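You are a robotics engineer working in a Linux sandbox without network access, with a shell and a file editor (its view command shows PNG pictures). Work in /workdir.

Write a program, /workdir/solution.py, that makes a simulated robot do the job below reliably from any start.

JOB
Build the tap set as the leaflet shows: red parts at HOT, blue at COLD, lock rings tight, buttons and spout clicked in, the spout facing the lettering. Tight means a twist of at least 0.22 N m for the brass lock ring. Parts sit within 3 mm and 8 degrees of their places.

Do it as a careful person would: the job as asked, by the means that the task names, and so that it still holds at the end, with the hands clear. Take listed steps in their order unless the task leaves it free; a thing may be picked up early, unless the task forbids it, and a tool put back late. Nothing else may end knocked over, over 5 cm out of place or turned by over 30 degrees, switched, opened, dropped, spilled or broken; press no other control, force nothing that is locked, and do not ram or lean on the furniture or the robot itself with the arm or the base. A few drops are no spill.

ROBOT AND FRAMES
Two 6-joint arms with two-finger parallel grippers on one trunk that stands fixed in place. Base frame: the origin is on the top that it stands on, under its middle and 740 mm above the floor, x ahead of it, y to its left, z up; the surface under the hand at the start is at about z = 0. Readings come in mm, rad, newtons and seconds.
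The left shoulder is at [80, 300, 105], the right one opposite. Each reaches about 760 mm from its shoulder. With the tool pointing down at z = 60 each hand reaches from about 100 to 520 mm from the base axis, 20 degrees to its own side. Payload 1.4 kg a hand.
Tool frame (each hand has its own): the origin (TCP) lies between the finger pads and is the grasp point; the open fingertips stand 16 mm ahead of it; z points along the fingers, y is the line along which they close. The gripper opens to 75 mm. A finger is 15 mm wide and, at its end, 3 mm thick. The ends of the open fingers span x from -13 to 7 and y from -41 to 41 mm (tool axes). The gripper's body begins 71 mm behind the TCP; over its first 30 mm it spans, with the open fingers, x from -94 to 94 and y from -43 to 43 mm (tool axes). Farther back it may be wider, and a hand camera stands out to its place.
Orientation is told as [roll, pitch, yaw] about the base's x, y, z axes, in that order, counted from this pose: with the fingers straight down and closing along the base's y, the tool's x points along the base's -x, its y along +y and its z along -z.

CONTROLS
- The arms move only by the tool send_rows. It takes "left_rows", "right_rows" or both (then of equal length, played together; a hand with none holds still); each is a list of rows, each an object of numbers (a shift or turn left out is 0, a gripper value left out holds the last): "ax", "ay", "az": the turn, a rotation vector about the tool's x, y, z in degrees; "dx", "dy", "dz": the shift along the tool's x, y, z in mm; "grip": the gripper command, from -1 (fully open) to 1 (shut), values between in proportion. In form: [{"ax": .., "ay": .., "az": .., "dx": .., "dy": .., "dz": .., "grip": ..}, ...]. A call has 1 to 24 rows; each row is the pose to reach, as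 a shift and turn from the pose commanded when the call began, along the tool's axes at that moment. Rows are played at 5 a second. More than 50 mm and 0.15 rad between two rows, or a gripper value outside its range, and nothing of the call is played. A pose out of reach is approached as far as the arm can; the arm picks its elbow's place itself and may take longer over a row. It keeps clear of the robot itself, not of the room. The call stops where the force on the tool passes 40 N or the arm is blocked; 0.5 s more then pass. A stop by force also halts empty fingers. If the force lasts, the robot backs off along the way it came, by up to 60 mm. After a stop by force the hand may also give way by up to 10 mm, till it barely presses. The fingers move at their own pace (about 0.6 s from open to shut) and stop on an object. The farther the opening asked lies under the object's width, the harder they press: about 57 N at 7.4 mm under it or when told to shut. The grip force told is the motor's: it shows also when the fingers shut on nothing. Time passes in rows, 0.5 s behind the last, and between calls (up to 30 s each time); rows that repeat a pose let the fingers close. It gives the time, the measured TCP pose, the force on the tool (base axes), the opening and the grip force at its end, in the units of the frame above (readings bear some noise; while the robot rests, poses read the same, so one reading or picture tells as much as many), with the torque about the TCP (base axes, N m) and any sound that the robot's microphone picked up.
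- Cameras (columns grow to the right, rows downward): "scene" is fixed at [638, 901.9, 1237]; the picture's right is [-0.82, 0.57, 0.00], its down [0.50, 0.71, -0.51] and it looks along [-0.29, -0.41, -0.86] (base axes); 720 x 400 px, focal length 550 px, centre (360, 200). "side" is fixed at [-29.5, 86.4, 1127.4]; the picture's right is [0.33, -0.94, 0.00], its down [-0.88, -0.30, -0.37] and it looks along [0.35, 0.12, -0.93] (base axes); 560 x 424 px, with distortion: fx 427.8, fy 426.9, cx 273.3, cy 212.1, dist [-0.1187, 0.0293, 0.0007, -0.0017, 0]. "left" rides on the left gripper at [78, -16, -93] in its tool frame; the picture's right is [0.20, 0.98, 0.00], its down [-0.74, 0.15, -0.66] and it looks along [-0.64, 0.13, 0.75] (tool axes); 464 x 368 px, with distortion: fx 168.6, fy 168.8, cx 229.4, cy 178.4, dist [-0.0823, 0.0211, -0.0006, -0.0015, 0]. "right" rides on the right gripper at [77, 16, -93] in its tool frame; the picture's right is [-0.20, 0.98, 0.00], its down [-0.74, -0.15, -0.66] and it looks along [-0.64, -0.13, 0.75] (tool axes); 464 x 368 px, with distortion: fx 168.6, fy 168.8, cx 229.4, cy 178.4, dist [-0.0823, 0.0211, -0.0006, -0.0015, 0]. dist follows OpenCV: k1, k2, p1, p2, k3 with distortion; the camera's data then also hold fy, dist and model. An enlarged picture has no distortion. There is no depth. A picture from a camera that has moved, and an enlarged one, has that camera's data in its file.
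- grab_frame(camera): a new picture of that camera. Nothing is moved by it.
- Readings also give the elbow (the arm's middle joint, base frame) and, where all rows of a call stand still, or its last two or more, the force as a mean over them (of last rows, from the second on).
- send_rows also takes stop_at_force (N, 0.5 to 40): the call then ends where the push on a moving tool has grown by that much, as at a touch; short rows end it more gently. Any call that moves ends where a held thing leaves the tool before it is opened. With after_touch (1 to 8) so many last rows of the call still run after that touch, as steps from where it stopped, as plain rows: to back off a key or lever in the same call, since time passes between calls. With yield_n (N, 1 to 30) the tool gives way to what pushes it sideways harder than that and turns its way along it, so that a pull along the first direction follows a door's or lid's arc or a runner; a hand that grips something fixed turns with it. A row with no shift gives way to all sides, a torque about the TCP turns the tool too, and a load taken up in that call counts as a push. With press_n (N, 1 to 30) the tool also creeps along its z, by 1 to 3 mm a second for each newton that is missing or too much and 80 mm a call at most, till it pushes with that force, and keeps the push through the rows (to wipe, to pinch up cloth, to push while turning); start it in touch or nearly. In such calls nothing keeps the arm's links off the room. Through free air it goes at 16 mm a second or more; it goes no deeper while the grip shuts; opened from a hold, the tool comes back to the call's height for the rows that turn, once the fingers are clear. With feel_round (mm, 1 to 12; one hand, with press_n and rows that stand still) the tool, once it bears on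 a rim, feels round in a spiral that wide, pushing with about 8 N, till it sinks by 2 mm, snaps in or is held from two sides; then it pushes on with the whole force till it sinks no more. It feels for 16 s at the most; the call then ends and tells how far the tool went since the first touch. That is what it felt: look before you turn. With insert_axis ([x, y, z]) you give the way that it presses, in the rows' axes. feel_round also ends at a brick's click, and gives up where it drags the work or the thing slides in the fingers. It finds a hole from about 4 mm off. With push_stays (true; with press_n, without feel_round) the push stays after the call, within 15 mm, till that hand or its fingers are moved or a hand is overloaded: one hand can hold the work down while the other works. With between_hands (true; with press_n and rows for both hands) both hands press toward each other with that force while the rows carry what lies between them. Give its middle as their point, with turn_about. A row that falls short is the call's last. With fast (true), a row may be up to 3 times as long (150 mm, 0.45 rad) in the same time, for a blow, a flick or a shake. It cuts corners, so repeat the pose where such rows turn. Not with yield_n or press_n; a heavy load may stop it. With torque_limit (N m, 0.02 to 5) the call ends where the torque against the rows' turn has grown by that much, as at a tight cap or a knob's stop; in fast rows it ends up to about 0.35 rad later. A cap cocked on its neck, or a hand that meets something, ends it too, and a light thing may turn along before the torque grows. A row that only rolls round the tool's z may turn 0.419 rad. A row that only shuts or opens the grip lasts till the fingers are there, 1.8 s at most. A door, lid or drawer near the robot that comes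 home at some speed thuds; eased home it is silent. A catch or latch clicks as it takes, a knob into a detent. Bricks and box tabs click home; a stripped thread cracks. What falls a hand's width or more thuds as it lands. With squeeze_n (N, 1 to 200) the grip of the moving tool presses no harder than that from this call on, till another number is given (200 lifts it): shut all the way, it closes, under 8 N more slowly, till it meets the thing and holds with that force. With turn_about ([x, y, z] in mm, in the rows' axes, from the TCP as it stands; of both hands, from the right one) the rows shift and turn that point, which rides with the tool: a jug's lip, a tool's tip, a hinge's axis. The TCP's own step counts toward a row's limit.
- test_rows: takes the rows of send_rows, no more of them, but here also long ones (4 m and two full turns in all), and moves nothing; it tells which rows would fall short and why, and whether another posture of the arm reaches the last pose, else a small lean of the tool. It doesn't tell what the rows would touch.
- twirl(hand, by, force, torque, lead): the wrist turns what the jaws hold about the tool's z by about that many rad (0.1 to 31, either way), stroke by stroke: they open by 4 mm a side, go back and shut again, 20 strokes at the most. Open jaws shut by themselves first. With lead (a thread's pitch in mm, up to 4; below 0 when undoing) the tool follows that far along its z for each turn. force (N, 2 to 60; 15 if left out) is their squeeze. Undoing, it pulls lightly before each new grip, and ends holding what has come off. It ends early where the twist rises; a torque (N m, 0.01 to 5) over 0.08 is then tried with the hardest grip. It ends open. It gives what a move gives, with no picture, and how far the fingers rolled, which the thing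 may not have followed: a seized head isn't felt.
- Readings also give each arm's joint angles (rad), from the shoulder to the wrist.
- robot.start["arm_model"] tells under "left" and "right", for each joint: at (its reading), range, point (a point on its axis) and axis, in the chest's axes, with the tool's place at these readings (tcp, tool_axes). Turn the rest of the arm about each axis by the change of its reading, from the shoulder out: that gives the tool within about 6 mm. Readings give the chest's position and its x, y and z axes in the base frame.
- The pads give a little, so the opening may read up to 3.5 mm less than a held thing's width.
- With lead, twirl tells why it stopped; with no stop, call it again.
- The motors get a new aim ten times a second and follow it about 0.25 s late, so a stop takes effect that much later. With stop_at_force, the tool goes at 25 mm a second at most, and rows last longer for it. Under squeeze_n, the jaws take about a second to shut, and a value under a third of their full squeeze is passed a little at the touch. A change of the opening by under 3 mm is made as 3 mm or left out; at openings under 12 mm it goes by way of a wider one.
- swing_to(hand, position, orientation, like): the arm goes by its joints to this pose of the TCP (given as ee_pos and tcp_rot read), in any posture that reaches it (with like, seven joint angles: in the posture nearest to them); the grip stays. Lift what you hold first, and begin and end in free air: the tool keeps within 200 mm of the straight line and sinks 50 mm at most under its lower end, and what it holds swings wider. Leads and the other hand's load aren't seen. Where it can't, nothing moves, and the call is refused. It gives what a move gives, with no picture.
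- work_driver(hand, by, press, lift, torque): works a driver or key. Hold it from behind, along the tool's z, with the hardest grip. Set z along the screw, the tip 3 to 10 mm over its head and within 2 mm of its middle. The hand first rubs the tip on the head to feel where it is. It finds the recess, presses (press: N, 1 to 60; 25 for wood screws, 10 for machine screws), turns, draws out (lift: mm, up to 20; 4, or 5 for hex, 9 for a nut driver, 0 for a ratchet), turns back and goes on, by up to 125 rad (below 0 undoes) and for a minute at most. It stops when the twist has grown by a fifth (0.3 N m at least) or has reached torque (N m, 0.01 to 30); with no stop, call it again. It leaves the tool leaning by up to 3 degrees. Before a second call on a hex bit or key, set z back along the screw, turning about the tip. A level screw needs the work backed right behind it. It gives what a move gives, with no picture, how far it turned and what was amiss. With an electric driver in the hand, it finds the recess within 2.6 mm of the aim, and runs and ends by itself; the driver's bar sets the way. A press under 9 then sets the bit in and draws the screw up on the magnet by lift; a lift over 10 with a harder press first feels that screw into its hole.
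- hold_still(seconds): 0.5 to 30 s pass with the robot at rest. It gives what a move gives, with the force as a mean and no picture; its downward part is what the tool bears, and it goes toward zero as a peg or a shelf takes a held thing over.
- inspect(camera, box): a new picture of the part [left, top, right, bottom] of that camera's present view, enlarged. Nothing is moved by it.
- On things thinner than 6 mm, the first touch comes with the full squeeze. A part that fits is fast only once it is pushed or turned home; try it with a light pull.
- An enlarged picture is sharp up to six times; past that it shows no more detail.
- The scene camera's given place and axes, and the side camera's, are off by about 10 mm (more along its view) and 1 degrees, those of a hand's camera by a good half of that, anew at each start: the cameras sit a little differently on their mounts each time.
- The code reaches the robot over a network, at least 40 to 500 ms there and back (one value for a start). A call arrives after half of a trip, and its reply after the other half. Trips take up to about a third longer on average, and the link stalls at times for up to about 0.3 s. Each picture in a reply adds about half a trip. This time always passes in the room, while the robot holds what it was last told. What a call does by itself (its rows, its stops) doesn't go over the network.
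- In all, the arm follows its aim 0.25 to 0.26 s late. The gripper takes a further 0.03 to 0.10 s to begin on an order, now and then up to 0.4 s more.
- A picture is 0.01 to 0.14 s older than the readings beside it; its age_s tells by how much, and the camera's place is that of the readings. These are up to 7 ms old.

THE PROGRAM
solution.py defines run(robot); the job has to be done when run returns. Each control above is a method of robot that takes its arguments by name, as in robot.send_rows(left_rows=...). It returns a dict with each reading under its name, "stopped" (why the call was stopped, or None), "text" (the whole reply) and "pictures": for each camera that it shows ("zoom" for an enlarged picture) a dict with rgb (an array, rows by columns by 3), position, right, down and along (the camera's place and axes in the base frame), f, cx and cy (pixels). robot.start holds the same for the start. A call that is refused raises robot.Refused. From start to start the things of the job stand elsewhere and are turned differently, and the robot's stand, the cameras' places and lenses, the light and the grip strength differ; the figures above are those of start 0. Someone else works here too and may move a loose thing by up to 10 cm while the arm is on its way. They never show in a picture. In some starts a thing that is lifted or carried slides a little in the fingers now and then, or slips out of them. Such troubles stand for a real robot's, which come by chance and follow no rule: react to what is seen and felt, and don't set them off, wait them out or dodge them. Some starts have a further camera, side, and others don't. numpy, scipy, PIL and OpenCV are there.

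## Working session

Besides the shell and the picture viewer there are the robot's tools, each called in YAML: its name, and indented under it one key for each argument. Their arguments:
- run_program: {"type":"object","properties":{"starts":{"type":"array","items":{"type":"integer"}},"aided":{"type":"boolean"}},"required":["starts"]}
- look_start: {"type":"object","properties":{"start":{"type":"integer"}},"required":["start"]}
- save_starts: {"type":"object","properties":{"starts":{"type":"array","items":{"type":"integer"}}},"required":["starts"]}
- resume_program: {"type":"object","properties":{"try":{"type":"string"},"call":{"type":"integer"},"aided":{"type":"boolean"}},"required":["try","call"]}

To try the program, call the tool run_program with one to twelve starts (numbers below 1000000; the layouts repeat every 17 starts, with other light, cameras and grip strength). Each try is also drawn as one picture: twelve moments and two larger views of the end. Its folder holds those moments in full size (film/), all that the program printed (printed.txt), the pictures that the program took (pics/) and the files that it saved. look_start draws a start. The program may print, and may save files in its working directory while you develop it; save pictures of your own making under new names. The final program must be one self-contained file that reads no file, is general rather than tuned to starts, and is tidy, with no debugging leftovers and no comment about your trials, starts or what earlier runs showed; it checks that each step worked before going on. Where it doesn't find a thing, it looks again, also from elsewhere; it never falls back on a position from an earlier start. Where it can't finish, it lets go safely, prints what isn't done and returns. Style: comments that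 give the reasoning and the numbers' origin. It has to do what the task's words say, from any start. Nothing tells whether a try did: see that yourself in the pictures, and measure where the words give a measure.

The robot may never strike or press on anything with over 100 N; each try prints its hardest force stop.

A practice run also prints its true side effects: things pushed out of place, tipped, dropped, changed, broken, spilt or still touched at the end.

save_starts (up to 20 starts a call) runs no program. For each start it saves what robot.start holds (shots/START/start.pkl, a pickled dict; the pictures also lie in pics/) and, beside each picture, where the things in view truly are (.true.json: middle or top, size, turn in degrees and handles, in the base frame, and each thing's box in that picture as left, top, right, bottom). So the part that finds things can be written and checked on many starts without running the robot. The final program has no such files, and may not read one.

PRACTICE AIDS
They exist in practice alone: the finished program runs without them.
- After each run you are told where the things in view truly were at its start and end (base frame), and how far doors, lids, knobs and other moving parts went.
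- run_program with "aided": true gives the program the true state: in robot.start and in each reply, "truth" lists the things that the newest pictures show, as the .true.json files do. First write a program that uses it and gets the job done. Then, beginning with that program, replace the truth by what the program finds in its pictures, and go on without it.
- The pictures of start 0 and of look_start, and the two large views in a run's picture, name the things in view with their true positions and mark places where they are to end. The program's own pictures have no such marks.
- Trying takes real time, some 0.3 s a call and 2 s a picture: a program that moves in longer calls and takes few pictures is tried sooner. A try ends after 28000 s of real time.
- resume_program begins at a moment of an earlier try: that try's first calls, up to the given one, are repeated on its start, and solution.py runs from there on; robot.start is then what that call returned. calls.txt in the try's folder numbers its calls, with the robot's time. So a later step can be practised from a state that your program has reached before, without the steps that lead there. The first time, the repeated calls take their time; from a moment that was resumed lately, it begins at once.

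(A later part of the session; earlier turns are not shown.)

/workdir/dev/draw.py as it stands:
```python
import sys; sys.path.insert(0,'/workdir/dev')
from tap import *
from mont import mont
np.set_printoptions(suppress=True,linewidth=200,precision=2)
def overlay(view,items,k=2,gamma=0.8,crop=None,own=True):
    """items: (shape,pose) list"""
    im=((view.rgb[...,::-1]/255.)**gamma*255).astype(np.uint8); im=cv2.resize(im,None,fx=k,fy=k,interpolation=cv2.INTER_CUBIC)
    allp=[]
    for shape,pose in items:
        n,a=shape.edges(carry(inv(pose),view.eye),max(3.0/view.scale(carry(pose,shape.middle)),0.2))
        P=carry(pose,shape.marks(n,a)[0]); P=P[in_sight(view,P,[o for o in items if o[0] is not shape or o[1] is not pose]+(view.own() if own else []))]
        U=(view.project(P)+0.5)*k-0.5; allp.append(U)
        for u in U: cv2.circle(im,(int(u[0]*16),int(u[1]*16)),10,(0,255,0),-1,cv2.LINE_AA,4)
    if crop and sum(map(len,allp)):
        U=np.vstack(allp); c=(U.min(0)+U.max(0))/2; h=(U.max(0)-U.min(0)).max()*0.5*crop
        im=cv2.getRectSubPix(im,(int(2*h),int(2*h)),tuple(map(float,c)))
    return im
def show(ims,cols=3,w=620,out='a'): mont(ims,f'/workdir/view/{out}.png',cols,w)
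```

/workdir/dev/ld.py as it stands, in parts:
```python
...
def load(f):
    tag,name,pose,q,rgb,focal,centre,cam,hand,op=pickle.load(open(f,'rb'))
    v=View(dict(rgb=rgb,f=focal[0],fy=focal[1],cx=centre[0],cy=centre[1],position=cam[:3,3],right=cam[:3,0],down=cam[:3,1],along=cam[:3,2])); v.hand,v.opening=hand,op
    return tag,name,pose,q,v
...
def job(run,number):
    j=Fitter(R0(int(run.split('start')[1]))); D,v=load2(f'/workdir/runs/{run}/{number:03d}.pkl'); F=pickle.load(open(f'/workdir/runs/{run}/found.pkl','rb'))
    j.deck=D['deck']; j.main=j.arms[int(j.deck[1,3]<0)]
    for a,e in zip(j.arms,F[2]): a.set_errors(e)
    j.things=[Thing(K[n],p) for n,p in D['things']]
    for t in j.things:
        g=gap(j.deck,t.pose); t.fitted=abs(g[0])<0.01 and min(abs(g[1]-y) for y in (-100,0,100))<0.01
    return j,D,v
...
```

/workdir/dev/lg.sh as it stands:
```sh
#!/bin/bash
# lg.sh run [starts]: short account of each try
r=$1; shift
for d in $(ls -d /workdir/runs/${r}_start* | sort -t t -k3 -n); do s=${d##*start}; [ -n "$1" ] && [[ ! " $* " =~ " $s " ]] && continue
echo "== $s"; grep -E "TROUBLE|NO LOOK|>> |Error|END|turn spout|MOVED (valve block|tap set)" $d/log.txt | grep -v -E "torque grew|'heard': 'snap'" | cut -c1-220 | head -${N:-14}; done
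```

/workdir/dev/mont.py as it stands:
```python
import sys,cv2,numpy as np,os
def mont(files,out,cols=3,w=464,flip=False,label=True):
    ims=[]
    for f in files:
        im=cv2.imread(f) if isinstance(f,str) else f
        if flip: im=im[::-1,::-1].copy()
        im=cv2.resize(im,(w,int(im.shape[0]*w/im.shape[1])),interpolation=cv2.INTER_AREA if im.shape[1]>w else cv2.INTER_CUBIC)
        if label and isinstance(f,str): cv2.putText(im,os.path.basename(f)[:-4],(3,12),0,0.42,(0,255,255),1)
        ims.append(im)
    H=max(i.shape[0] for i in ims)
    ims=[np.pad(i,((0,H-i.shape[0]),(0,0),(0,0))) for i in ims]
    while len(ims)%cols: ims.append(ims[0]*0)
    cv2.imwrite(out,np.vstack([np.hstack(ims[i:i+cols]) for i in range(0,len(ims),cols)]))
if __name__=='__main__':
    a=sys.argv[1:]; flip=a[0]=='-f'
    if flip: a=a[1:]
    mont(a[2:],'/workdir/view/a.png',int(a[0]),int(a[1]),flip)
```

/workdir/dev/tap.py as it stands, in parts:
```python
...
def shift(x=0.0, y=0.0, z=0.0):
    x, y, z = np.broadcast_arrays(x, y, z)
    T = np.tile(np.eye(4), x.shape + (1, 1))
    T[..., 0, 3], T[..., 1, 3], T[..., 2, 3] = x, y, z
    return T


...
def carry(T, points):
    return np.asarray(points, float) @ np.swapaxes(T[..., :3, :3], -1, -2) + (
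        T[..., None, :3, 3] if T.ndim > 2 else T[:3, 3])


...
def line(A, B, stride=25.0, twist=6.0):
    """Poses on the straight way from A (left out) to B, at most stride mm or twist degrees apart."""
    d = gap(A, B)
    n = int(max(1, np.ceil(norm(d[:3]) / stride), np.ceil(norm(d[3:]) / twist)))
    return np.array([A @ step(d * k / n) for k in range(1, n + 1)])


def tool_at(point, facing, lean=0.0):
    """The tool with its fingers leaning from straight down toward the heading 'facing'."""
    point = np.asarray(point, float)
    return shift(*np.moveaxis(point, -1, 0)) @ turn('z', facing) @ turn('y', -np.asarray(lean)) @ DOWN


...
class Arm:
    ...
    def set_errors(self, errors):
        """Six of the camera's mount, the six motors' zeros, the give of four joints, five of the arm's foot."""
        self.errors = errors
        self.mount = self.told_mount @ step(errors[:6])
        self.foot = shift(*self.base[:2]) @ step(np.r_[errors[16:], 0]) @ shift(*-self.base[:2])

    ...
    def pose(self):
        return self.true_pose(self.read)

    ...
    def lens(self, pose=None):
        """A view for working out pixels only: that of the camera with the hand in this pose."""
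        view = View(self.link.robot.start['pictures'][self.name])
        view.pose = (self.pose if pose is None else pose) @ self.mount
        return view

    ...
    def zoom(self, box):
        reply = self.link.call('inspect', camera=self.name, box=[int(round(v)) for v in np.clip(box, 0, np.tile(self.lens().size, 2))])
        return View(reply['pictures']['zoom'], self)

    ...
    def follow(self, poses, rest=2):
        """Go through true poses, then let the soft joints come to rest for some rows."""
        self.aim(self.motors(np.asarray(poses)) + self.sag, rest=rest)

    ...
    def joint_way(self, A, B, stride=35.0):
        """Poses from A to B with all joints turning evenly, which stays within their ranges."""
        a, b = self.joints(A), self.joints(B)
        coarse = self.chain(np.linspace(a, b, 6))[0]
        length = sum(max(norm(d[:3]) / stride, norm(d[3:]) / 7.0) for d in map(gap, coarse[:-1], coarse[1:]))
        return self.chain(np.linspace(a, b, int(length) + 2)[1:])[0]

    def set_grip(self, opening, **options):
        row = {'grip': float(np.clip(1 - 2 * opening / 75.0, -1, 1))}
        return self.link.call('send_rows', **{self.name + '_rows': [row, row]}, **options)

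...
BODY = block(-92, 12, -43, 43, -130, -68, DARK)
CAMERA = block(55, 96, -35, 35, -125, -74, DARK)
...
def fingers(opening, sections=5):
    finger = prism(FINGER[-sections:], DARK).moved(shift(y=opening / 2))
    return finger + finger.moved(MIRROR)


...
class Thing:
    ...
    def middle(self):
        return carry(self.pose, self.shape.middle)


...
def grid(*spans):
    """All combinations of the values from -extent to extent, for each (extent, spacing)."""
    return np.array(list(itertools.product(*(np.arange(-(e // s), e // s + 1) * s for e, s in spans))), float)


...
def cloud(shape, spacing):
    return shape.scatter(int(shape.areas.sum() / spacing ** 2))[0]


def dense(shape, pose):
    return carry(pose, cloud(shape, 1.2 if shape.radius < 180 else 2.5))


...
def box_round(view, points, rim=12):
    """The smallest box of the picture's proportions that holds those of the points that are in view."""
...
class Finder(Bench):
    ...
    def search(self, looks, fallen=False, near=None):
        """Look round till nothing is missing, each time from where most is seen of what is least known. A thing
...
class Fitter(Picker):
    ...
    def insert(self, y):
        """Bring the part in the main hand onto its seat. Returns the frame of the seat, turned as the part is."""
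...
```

```bash
cd /workdir; sed -i 's/TROUBLE|MOVED|>> |Error|END|move to|turn spout/TROUBLE|NO LOOK|>> |Error|END|turn spout|MOVED (valve block|tap set)/' dev/lg.sh; dev/lg.sh 034; grep -n -A40 "STEP spout" runs/034_start4/log.txt | head -70 | cut -c1-170
```

```text
== 4
1146 MOVED valve block [353. -33.  13.] -> [347. -33.  13.] yaw -86.0 -87.0 tilt 0 since 1145
1311 TROUBLE the spout is not seen on its seat
1338 TROUBLE the spout is not seen on its seat
1360 TROUBLE the spout is not seen on its seat
1711 TROUBLE no loose spout is found
1954 TROUBLE no loose spout is found
2192 TROUBLE no loose spout is found
2439 TROUBLE no loose spout is found
2668 TROUBLE no loose spout is found
END 601.555890168
== 9
 554 MOVED valve block [337.  31.  13.] -> [338.  26.  14.] yaw -88.0 -86.0 tilt 3 since 551
 556 MOVED valve block [338.  26.  14.] -> [342.  24.  15.] yaw -86.0 -84.0 tilt 3 since 555
 558 MOVED valve block [342.  24.  15.] -> [342.  24.  13.] yaw -84.0 -84.0 tilt 0 since 556
 594 MOVED valve block [342.  24.  13.] -> [341.  26.  13.] yaw -84.0 -84.0 tilt 0 since 591
 600 MOVED valve block [341.  26.  13.] -> [342.  23.  15.] yaw -84.0 -82.0 tilt 3 since 598
 603 MOVED valve block [342.  23.  15.] -> [344.  21.  15.] yaw -82.0 -81.0 tilt 4 since 602
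 605 MOVED valve block [344.  21.  15.] -> [344.  22.  13.] yaw -81.0 -81.0 tilt 0 since 603
 635 MOVED valve block [344.  22.  13.] -> [344.  24.  13.] yaw -81.0 -81.0 tilt 0 since 632
1398 turn spout 10.24 8.39 0.00 [ 1.14 -0.64  1.04] [-0.39  0.   77.97]
END 90.126725669
== 13
 327 TROUBLE the fingers met something on their way to the blue valve
1609 turn spout -70.36 -70.50 0.00 [ 0.15 -1.9   1.72] [-17.16  -1.19 116.79]
END 109.618598009
== 16
1199 turn spout -9.83 -7.80 0.00 [0.15 1.09 0.95] [-0.39  0.   77.97]
END 96.921374971
264:1081 STEP spout 0.00
265-1081 costs inf 176.86
266-1081 move to [140.29  94.51  17.48] 93.00
267-1081 grip left spout [483.48  13.86  15.02] lean 12.34 opening 37
268-1096 #141 seen spout 0.61 [ -0.56  -1.07 -15.05  -1.48   0.4   -1.94]
269-1096 costs inf 199.36
270-1096 move to [ 204.32 -432.67   17.48] 93.00
271-1096 grip right spout [474.05   2.31  15.09] lean 25.38 opening 37
272-1114 #142 seen spout 0.62 [-4.9   1.    8.14  1.19 -1.16  1.81]
273-1114 costs inf 163.37
274-1114 move to [196.67 125.63  17.48] 93.00
275-1114 grip left spout [473.97  11.99  14.76] lean 12.88 opening 37
276-1133 #143 seen spout 0.57 [ 3.4  -1.99 -7.39 -1.87  0.6   0.28]
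277-1146 MOVED silver spout [476.   8.  14.] -> [476.  11.  14.] yaw 50.0 44.0 tilt 94 since 1145
278-1146 MOVED valve block [353. -33.  13.] -> [347. -33.  13.] yaw -86.0 -87.0 tilt 0 since 1145
279-1148 #144 held spout 0.52 [-5.   -3.85  0.86 -2.27  3.26 -1.17] [86.76 25.18 -0.27]
280-1156 #145 held spout 0.54 [ 0.71 -2.15 -0.04 -0.24 -0.2  -1.2 ] [86.93 24.   -2.2 ]
281-1172 costs 96.04 inf
282-1172 grip right spout [268.87  99.97  14.32] lean 17.80 opening 37
283-1186 #146 seen spout 0.48 [ -1.54 -11.19  -5.63  -2.07  -0.82  -8.38]
284-1186 costs 97.22 inf
285-1186 grip right spout [266.31 105.86  20.17] lean 17.17 opening 37
286-1192 #147 seen spout 0.55 [-2.41  2.58  1.45  1.1   1.13  6.68]
287-1205 MOVED silver spout [269.  99.  14.] -> [273. 103.  14.] yaw -51.0 -57.0 tilt 94 since 1204
288-1207 #148 held spout 0.55 [-9.33  4.47 -1.88  0.05  5.54  3.2 ] [72.72 86.41 33.97]
289-1219 #149 held spout 0.58 [-1.3   5.62  0.36  2.67  0.12  0.19] [71.16 85.45 39.45]
290-1219 #150 seat seat 0.08 [ 2.   -4.7   2.44  0.    0.    0.01]
291-1228 low [-1.05  1.34  8.34  0.51 -0.04  0.08]
292-1234 low [-1.17  2.5   8.15  0.63  0.11 -0.11]
293-1241 low [-0.72  3.57  7.96  0.92  0.02 -0.19]
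294-1247 low [ 1.26  2.86  7.62  0.69 -0.47 -0.06]
295-1251 #151 held spout 0.64 [  4.01 -15.72   1.71  -6.16  -2.25  -6.22] [74.94 86.28 23.61]
296-1251 #152 seat seat 0.11 [ 1.35 -5.33  3.27  0.01 -0.   -0.03]
297-1263 low [ 1.04  1.97  8.44  0.72 -0.01 -0.67]
298-1269 low [ 1.59  1.94  8.48  0.73 -0.18 -0.67]
299-1276 low [ 1.2   0.97  8.49  0.71  0.   -0.66]
300-1282 low [ 1.81  1.88  8.32  0.81  0.   -0.73]
301-1288 #153 held spout 0.57 [ 3.14 -8.77  1.8  -4.08 -2.09 -3.14] [76.   85.26 14.24]
302-1288 #154 seat seat 0.09 [ 2.76 -0.94  2.2   0.   -0.   -0.03]
303-1302 low [-0.72 -1.21 -8.06 -0.18 -0.49  0.34]
304-1304 MOVED silver spout [ 369. -275.  117.] -> [ 371. -274.  115.] yaw 129.0 130.0 tilt 4 since 1303
--
313:1332 STEP spout 0.00
314-1332 grip right spout [ 370.26 -275.38  112.6 ] lean 31.90 opening 37
315-1338 #160 seen spout 0.36 [ -0.85  -4.35   0.17   0.09  -0.45 -13.65]
316-1338 TROUBLE the spout is not seen on its seat
317-1350 #161 seat seat 0.73 [-0.85 -1.13 -0.05  0.03  0.23 -0.09]
318-1350 #162 on spout 0.37 [-0.33 -0.64 -5.42  2.27 -4.78 57.16]
319-1353 #163 seat seat 0.71 [-1.1   0.4   0.1   0.01  0.21  0.12]
320-1353 #164 on spout 0.54 [-0.15 -0.56  9.17  5.08 -3.75 46.17]
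321:1353 STEP spout 0.00
322-1353 grip right spout [ 369.74 -274.67  112.6 ] lean 58.25 opening 37
323-1360 #165 seen spout 0.41 [ -5.87  -1.85   2.78  -0.87  -0.02 -14.58]
324-1360 TROUBLE the spout is not seen on its seat
325-1369 #166 seat seat 0.72 [-0.75 -1.06  0.18 -0.04  0.17 -0.15]
326-1369 #167 on spout 0.34 [ 0.21 -0.67 -0.15  2.76 -4.8  48.28]
327-1375 #168 seat seat 0.71 [ 0.46 -0.02  1.85  0.09  0.11  0.01]
328-1375 #169 on spout 0.42 [ 0.58 -0.79 -1.09  3.82 -1.38 33.35]
329-1381 #170 seat seat 0.72 [ 0.08 -0.95  0.56  0.    0.18 -0.3 ]
330-1381 #171 on spout 0.36 [ 0.59 -0.07 -1.79  0.88 -6.96 46.94]
331-1386 #172 scan right [ 423. -212.  329.] cpu 106
332-1386 #173 seed right [ 423. -212.  329.] cpu 106
333-1386 spout score 0.47
334-1386 #174 try spout 0.15 0.54 1.00 [ 342. -274.  106.]
335-1386 #175 seed right [ 423. -213.  329.] cpu 107
336-1386 spout score 0.41
337-1386 #176 try spout 0.34 0.12 0.66 [ 546. -140.  -22.]
338-1386 #177 seed right [ 423. -213.  329.] cpu 108
339-1386 spout score 0.33
340-1386 #178 seed right [ 423. -213.  329.] cpu 109
```

```bash
cd /workdir && sed -n 304,312p runs/034_start4/log.txt | cut -c1-170; cd runs/034_start4 && python3 /workdir/dev/mont.py 4 400 141_*.jpg 142_*.jpg 143_*.jpg 144_*.jpg 146_*.jpg 147_*.jpg 148_*.jpg 149_*.jpg 150_*.jpg 151_*.jpg 153_*.jpg 155_*.jpg 160_*.jpg 162_*.jpg 165_*.jpg 169_*.jpg; cd ..; awk '$1>=535 && $1<=560' 034_start9/moves.txt | cut -c1-200; awk '$1>=500 && $1<=560' 034_start9/log.txt | cut -c1-160
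```

```text
1304 MOVED silver spout [ 369. -275.  117.] -> [ 371. -274.  115.] yaw 129.0 130.0 tilt 4 since 1303
1306 MOVED silver spout [ 371. -274.  115.] -> [ 376. -273.  120.] yaw 130.0 127.0 tilt 9 since 1304
1306 grip right spout [ 368.36 -272.94  112.6 ] lean 45.04 opening 37
1311 #155 seen spout 0.36 [ -2.15  -1.24  -1.48  -1.02   0.09 -11.54]
1311 TROUBLE the spout is not seen on its seat
1323 #156 seat seat 0.71 [ 0.06 -0.65 -1.02  0.1   0.33  0.07]
1323 #157 on spout 0.33 [ 0.65  0.09 -6.41 -2.23 -9.74 55.74]
1332 #158 seat seat 0.72 [-0.5   0.35  1.17  0.06  0.16 -0.03]
1332 #159 on spout 0.51 [ 0.09  0.5   2.83  3.    1.26 40.54]
 541 r glide tighten 17 at [338.9 -99.5  75.9] q [29. 21. 77. 82. -1. 57.] cmd-read [ 0.31  0.1   0.55 -0.59  0.3   0.3 ] F [2.5 3.  1.9]
 548 r follow tighten 16 at [ 339.6 -101.2   76.8] q [ 41.  21.  77.  83.  -1. -58.] cmd-read [ 0.73  0.14  0.19 -0.4  -0.43 -0.22] F [5.3 2.7 1.1]
 549 r glide reach 2 at [ 338.3 -100.5   76.5] q [ 41.  20.  77.  82.  -2. -59.] cmd-read [ 0.88  0.04 -0.05 -0.25  0.25 -0.04] F [1.7 2.3 0. ]
 555 r glide tighten 17 at [ 338.2 -100.3   76.1] q [ 39.  23.  73.  84.  -2. -36.] cmd-read [-10.11  -2.62   4.58  -1.98   0.52  93.44] F [-1.6 -0.8  0. ]
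 558 r glide reach 5 at [335.4 -96.7  75.2] q [ 38.  25.  71.  84.  -2. -22.] cmd-read [-0.22  0.57 -0.2  -0.2   0.06  0.21] F [-3.  -2.6 -0.2]
 560 r glide reach 2 at [337.6 -97.4  75.4] q [ 38.  25.  71.  84.  -2. -22.] cmd-read [-0.15 -0.46  0.01 -0.22  0.    0.12] F [ 1.7  1.5 -0.7]
 508 stroke 512.00 [-0.04  0.    0.06] 34.50
 524 stroke 640.00 [-0.22  0.1   0.09] 34.50
 531 MOVED silver spout [399.  -6.  71.] -> [397.  -6.  71.] yaw -2.0 -4.0 tilt 3 since 526
 541 MOVED silver spout [397.  -6.  71.] -> [401.  -6.  72.] yaw -4.0 -5.0 tilt 3 since 535
 541 stroke 768.00 [-0.16  0.    0.02] 35.00
 548 MOVED silver spout [401.  -6.  72.] -> [393.  -6.  71.] yaw -5.0 -11.0 tilt 4 since 543
 554 MOVED silver spout [393.  -6.  71.] -> [403. -12.  70.] yaw -11.0 -4.0 tilt 7 since 551
 554 MOVED valve block [337.  31.  13.] -> [338.  26.  14.] yaw -88.0 -86.0 tilt 3 since 551
 554 >> send_rows {'stopped': 'stopped in row 5 (right hand): the torque grew by the amount asked; the commanded pose is now the measured one'}
 555 stroke stopped 768.00 [ 0.44 -0.36  0.05]
 556 MOVED silver spout [403. -12.  71.] -> [408. -13.  71.] yaw -4.0 -3.0 tilt 7 since 555
 556 MOVED valve block [338.  26.  14.] -> [342.  24.  15.] yaw -86.0 -84.0 tilt 3 since 555
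 558 MOVED silver spout [408. -13.  71.] -> [407.  -9.  71.] yaw -3.0 -3.0 tilt 4 since 556
 558 MOVED valve block [342.  24.  15.] -> [342.  24.  13.] yaw -84.0 -84.0 tilt 0 since 556
```

View /workdir/view/a.png

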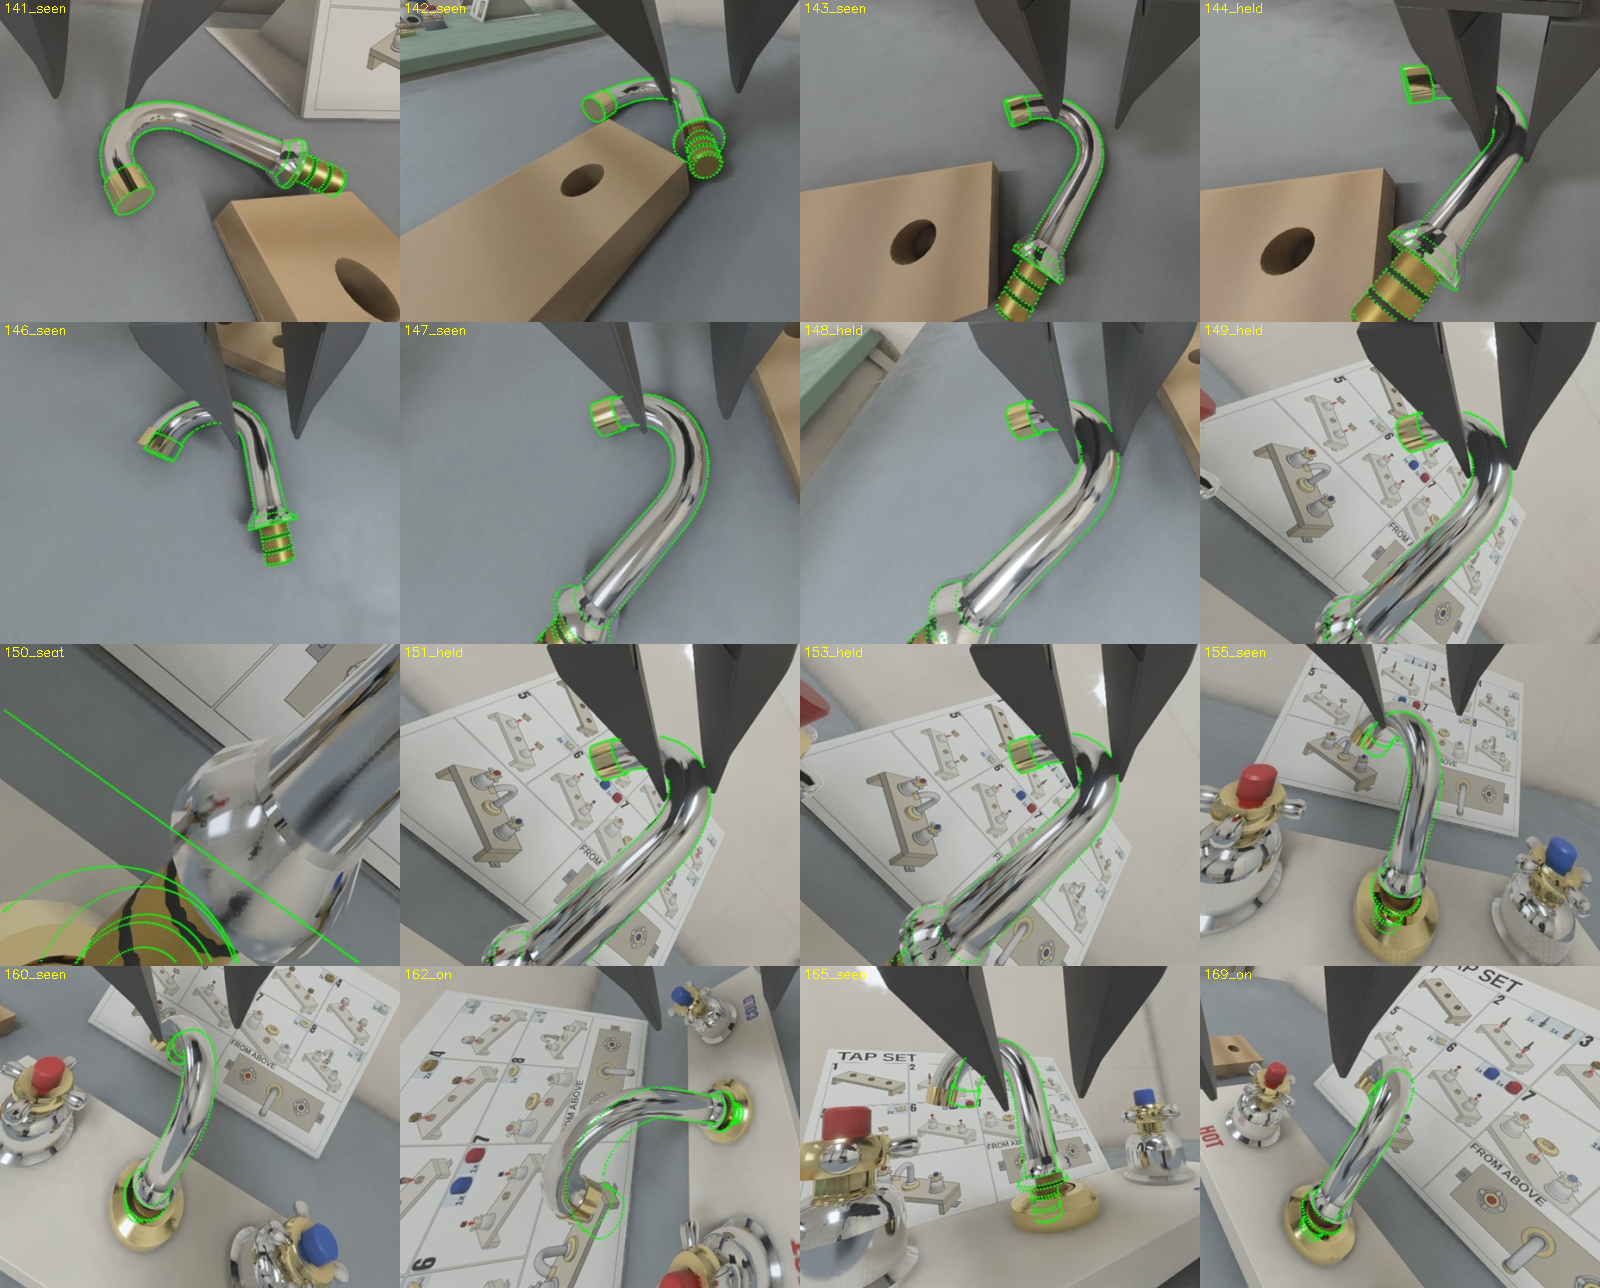

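```bash
cd /workdir && cat > /tmp/t.py <<'E'
import sys,time,re; sys.path.insert(0,'/workdir/dev')
from ld import *
L=[l for l in open('/workdir/runs/034_start9/log.txt') if '#' in l and 400<int(l[:4])<500]
n=int(re.search(r'#(\d+)',L[-1]).group(1)); j,D,v=job('034_start9',n)
sp=[t for t in j.things if t.kind is SPOUT][0]; print('spout mid',sp.middle.round(1),'origin',sp.pose[:3,3].round(1),'x',sp.pose[:3,0].round(2))
from scipy.spatial import cKDTree
P=dense(SPOUT.shape,sp.pose); print('top',P[:,2].max())
for f in range(-25,112,12):
    T=tool_at([339,-100,76.5],f); Q=carry(inv(T),P)
    out=[]
    for nm,s in (('fing',fingers(36)),('body',BODY),('cam',CAMERA)):
        d,i=cKDTree(cloud(s,1.5)).query(Q); k=d.argmin(); out.append('%s %.0f %s'%(nm,d[k],Q[k].round()))
    print(f,*out)
E
python3 /tmp/t.py; grep -E "MOVED silver spout|stroke" runs/034_start9/log.txt | head -24 | cut -c1-130; awk '$1>=440 && $1<=535' runs/034_start9/moves.txt | grep tighten | cut -c1-90
```

```text
spout mid [404.   -1.9  68.4] origin [403.2  40.1   5.6] x [-0.06  1.    0.07]
top 133.9814119867122
-25 fing 37 [-37.  66. -19.] body 46 [-33.  78. -40.] cam 97 [-18.  91. -46.]
-13 fing 29 [-51.  62. -31.] body 40 [-49.  72. -42.] cam 109 [-38.  83. -44.]
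-1 fing 22 [-62.  50. -30.] body 31 [-64.  62. -45.] cam 120 [-54.  69. -41.]
11 fing 17 [-71.  49. -44.] body 21 [-77.  55. -51.] cam 129 [-67.  53. -40.]
23 fing 18 [-83.  47. -50.] body 14 [-90.  47. -55.] cam 136 [-73.  28. -28.]
35 fing 24 [-89.  24. -49.] body 14 [-99.  34. -56.] cam 140 [-77.  10. -28.]
47 fing 30 [-94.  10. -49.] body 16 [-98.   7. -54.] cam 140 [-77.  -8. -28.]
59 fing 24 [-84. -20. -44.] body 15 [-99. -14. -54.] cam 136 [-70. -29. -21.]
71 fing 19 [-77. -40. -43.] body 14 [-95. -36. -55.] cam 130 [-63. -43. -21.]
83 fing 16 [-77. -52. -50.] body 14 [-94. -48. -55.] cam 122 [-53. -58. -23.]
95 fing 22 [-73. -63. -50.] body 26 [-85. -63. -53.] cam 112 [-39. -68. -23.]
107 fing 34 [-58. -76. -49.] body 38 [-58. -76. -49.] cam 102 [-26. -75. -27.]
 463 stroke 128.00 [-0.23  0.08  0.04] 35.00
 478 stroke 256.00 [-0.27  0.1   0.06] 35.50
 493 stroke 384.00 [-0.16 -0.01  0.06] 35.50
 508 stroke 512.00 [-0.04  0.    0.06] 34.50
 524 stroke 640.00 [-0.22  0.1   0.09] 34.50
 531 MOVED silver spout [399.  -6.  71.] -> [397.  -6.  71.] yaw -2.0 -4.0 tilt 3 since 526
 541 MOVED silver spout [397.  -6.  71.] -> [401.  -6.  72.] yaw -4.0 -5.0 tilt 3 since 535
 541 stroke 768.00 [-0.16  0.    0.02] 35.00
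 548 MOVED silver spout [401.  -6.  72.] -> [393.  -6.  71.] yaw -5.0 -11.0 tilt 4 since 543
 554 MOVED silver spout [393.  -6.  71.] -> [403. -12.  70.] yaw -11.0 -4.0 tilt 7 since 551
 555 stroke stopped 768.00 [ 0.44 -0.36  0.05]
 556 MOVED silver spout [403. -12.  71.] -> [408. -13.  71.] yaw -4.0 -3.0 tilt 7 since 555
 558 MOVED silver spout [408. -13.  71.] -> [407.  -9.  71.] yaw -3.0 -3.0 tilt 4 since 556
 594 MOVED silver spout [407.  -9.  71.] -> [399.  -7.  71.] yaw -3.0 -7.0 tilt 4 since 591
 600 MOVED silver spout [399.  -7.  71.] -> [408. -12.  70.] yaw -7.0 -2.0 tilt 7 since 598
 602 stroke stopped 768.00 [ 0.33 -0.32  0.03]
 603 MOVED silver spout [408. -12.  70.] -> [412. -13.  70.] yaw -2.0 0.0 tilt 8 since 602
 605 MOVED silver spout [412. -13.  70.] -> [411.  -8.  71.] yaw 0.0 -1.0 tilt 4 since 603
 635 MOVED silver spout [411.  -8.  71.] -> [404.  -7.  71.] yaw -1.0 -3.0 tilt 4 since 632
 644 MOVED silver spout [404.  -7.  71.] -> [408.  -6.  71.] yaw -3.0 -2.0 tilt 3 since 638
 644 stroke 896.00 [ 0.02 -0.02  0.05] 35.00
 650 MOVED silver spout [408.  -6.  71.] -> [404.  -7.  71.] yaw -2.0 -3.0 tilt 4 since 646
 660 stroke stopped 896.00 [-0.06  0.04  0.03]
 779 stroke 128.00 [-0.11  0.38  0.08] 34.50
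 452 r follow tighten 8 at [339.7 -99.9  78.4] q [ 41.  21.  76.  83.  -2. -58.] cmd-read 
 463 r glide tighten 17 at [338.  -99.1  79.4] q [29. 20. 76. 83. -2. 57.] cmd-read [ 0.42
 469 r follow tighten 16 at [ 339.7 -100.3   78.4] q [ 41.  21.  76.  84.  -2. -58.] cmd-r
 478 r glide tighten 17 at [338.5 -99.3  79.2] q [29. 20. 76. 83. -2. 57.] cmd-read [ 0.39
 484 r follow tighten 17 at [338.4 -99.7  77.8] q [ 41.  20.  76.  83.  -2. -58.] cmd-read
 493 r glide tighten 17 at [338.2 -99.2  78.9] q [29. 20. 76. 83. -2. 57.] cmd-read [ 0.4 
 499 r follow tighten 17 at [ 339.  -100.2   76. ] q [ 41.  21.  76.  83.  -2. -58.] cmd-r
 508 r glide tighten 17 at [338.4 -99.2  78.2] q [29. 21. 76. 83. -2. 57.] cmd-read [ 0.37
 514 r follow tighten 16 at [ 338.9 -100.8   76.5] q [ 41.  21.  76.  83.  -2. -58.] cmd-r
 524 r glide tighten 17 at [337.4 -98.7  77.6] q [29. 20. 76. 83. -2. 57.] cmd-read [ 0.25
 531 r follow tighten 16 at [339.7 -99.5  77. ] q [ 41.  21.  76.  83.  -2. -59.] cmd-read
```

```bash
cd /workdir && ls runs/034_start9/film | head -20; grep -n -B3 -A12 "TROUBLE" runs/034_start13/log.txt | cut -c1-160; awk '$1>=315 && $1<=328' runs/034_start13/moves.txt | cut -c1-190
```

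```text
00_0s.png
01_46s.png
02_90s.png
03_148s.png
04_215s.png
05_336s.png
06_469s.png
07_686s.png
08_805s.png
09_997s.png
10_1164s.png
11_1430s.png
91- 307 costs 83.62 inf
92- 307 grip right blue valve [377.45 250.19  38.06] lean 44.62 opening 23
93- 315 #67 seen blue valve 0.73 [-1.92  0.6  -6.94  0.07  0.65 -3.69]
94: 327 TROUBLE the fingers met something on their way to the blue valve
95- 352 #68 scan left [301. 364. 282.] cpu 36
96- 352 #69 seed left [301. 364. 282.] cpu 36
97- 352 #70 try blue valve 0.65 0.84 1.00 [376. 248.  -0.]
98- 352 FOUND blue valve [376.62 247.61  38.06]
99- 352 STEP blue valve -100.00
100- 352 costs 160.21 29.77
101- 352 move to [212.38 -25.45   0.  ] 0.00
102- 352 grip left blue valve [376.62 247.61  38.06] lean 0.40 opening 23
103- 364 #71 seen blue valve 0.66 [1.4  0.43 0.07 0.15 0.41 1.04]
104- 378 #72 held blue valve 0.65 [-0.21  0.85  0.32  0.03 -0.06 -0.04] [ 0.77 -0.21 58.23]
105- 384 #73 held blue valve 0.66 [ 0.06  0.02 -0.03  0.04 -0.09 -0.09] [ 0.79 -0.15 58.26]
106- 399 costs 4.92 inf
 315 r follow route 14 at [358.4 219.5  92.8] q [61. 42. 46. 44.  3.  9.] cmd-read [ 0.06  0.8  -0.91  0.11 -0.36 -0.52] F [-2.3 -5.8 -1.8]
 319 r settle close_on 8 at [358.9 229.   76.4] q [62. 46. 43. 45.  5. 12.] cmd-read [-0.12  0.08 -0.23  0.12 -0.03 -0.17] F [0.5 0.9 0.2]
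 321 r glide reach 6 at [373.5 249.2  48.2] q [62. 54. 34. 46.  5. 12.] cmd-read [-0.45  0.87 -0.69  0.82 -0.48 -0.64] F [-3.7 -6.9 -1. ]
 323 r glide reach 2 at [377.  245.6  52. ] q [61. 54. 34. 46.  4. 11.] cmd-read [ 0.03 -0.64 -0.84  0.49  0.17 -0.13] F [ 5.1 11.5  1.1]
 324 r glide reach 2 at [374.3 246.7  50.2] q [61. 54. 34. 46.  5. 11.] cmd-read [ 0.14  1.26 -1.05  0.24  0.29  0.16] F [-2.  -5.8  0.4]
 325 r glide reach 2 at [375.3 246.9  49.6] q [61. 54. 34. 46.  5. 11.] cmd-read [ 0.    0.94 -0.87  0.23  0.11  0.03] F [-2.6 -5.3  0.3]
 327 r glide reach 2 at [376.3 248.7  56.3] q [61. 54. 33. 46.  5. 11.] cmd-read [ 0.14 -0.13 -0.18 -0.03  0.22  0.11] F [-2.3 -4.2 -3.3]
```

```bash
cd /workdir && cat > solution.py <<'E'
import sys; sys.path.insert(0,'/workdir/dev')
from devlog import *
class J(Dev,Fitter): pass
@guarded
def run(robot):
    j=J(robot); L,R=j.arms
    F=pickle.load(open('/workdir/runs/034_start9/found.pkl','rb'))
    for a,e in zip(j.arms,F[2]): a.set_errors(e)
    for a in j.arms: a.follow(line(a.pose, shift(z=100) @ a.pose), 0)
    L.follow(L.joint_way(L.pose,tool_at([260,20,290],-75,75)),3)
    R.set_grip(36)
    for k,(facing,lean) in enumerate(((45,0),(0,0),(90,0))):
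        R.follow(R.joint_way(R.pose,tool_at([290,-190,250],facing,lean)),3)
        v=L.zoom(box_round(L.lens(),carry(R.pose,grid((100,50),(60,30),(70,35))+[0,0,-55]),2))
        cv2.imwrite(f'h{k}.png',v.rgb[...,::-1])
        cv2.imwrite(f'o{k}.png',draw.overlay(v,[(s,R.pose) for s in (fingers(36),BODY,CAMERA)],k=1))
E
```

```text
(no output)
```

run_program:
  starts: [9]

```text
start 9: the program ran to its end; ended at 23 s after 10 calls; force stops 0; side effects: none; picture: runs/035_start9/film.png
truly, at the start (base frame, mm): red valve middle [261.0, -187.0, 38.0], turned 1.0 degrees; silver bell cover middle [449.0, -361.0, 19.0], turned -124.0 degrees; gold cross handle middle [550.0, -463.0, 11.0], turned 132.0 degrees; blue valve middle [102.0, -189.0, 38.0], turned 64.0 degrees; silver bell cover middle [257.0, -371.0, 19.0], turned 154.0 degrees; gold cross handle middle [315.0, -525.0, 11.0], turned -31.0 degrees; gold spout collar middle [155.0, 18.0, 7.0], turned 132.0 degrees; brass lock ring middle [168.0, 145.0, 8.0], turned 111.0 degrees; red button middle [174.0, -146.0, 6.0], turned -51.0 degrees; brass lock ring middle [356.0, 196.0, 8.0], turned 148.0 degrees; blue button middle [176.0, -287.0, 6.0], turned 173.0 degrees; silver spout middle [403.0, -6.0, 72.0], turned 2.0 degrees; tap set leaflet middle [639.0, -134.0, 133.0], turned -101.0 degrees; valve block middle [337.0, 31.0, 13.0], turned -88.0 degrees
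truly, at the end (base frame, mm): red valve middle [261.0, -187.0, 38.0], turned 1.0 degrees; silver bell cover middle [449.0, -361.0, 19.0], turned -124.0 degrees; gold cross handle middle [550.0, -463.0, 11.0], turned 132.0 degrees; blue valve middle [102.0, -189.0, 38.0], turned 64.0 degrees; silver bell cover middle [257.0, -371.0, 19.0], turned 154.0 degrees; gold cross handle middle [315.0, -525.0, 11.0], turned -31.0 degrees; gold spout collar middle [155.0, 18.0, 7.0], turned 132.0 degrees; brass lock ring middle [168.0, 145.0, 8.0], turned 111.0 degrees; red button middle [174.0, -146.0, 6.0], turned -51.0 degrees; brass lock ring middle [356.0, 196.0, 8.0], turned 148.0 degrees; blue button middle [176.0, -287.0, 6.0], turned 173.0 degrees; silver spout middle [403.0, -6.0, 72.0], turned 2.0 degrees; valve block middle [337.0, 31.0, 13.0], turned -88.0 degrees; tap set leaflet middle [639.0, -134.0, 133.0], turned -101.0 degrees
```

```bash
cd /workdir/runs/035_start9 && cat log.txt; python3 /workdir/dev/mont.py 3 500 h0.png h1.png h2.png o0.png o1.png o2.png
```

```text
(no output)
```

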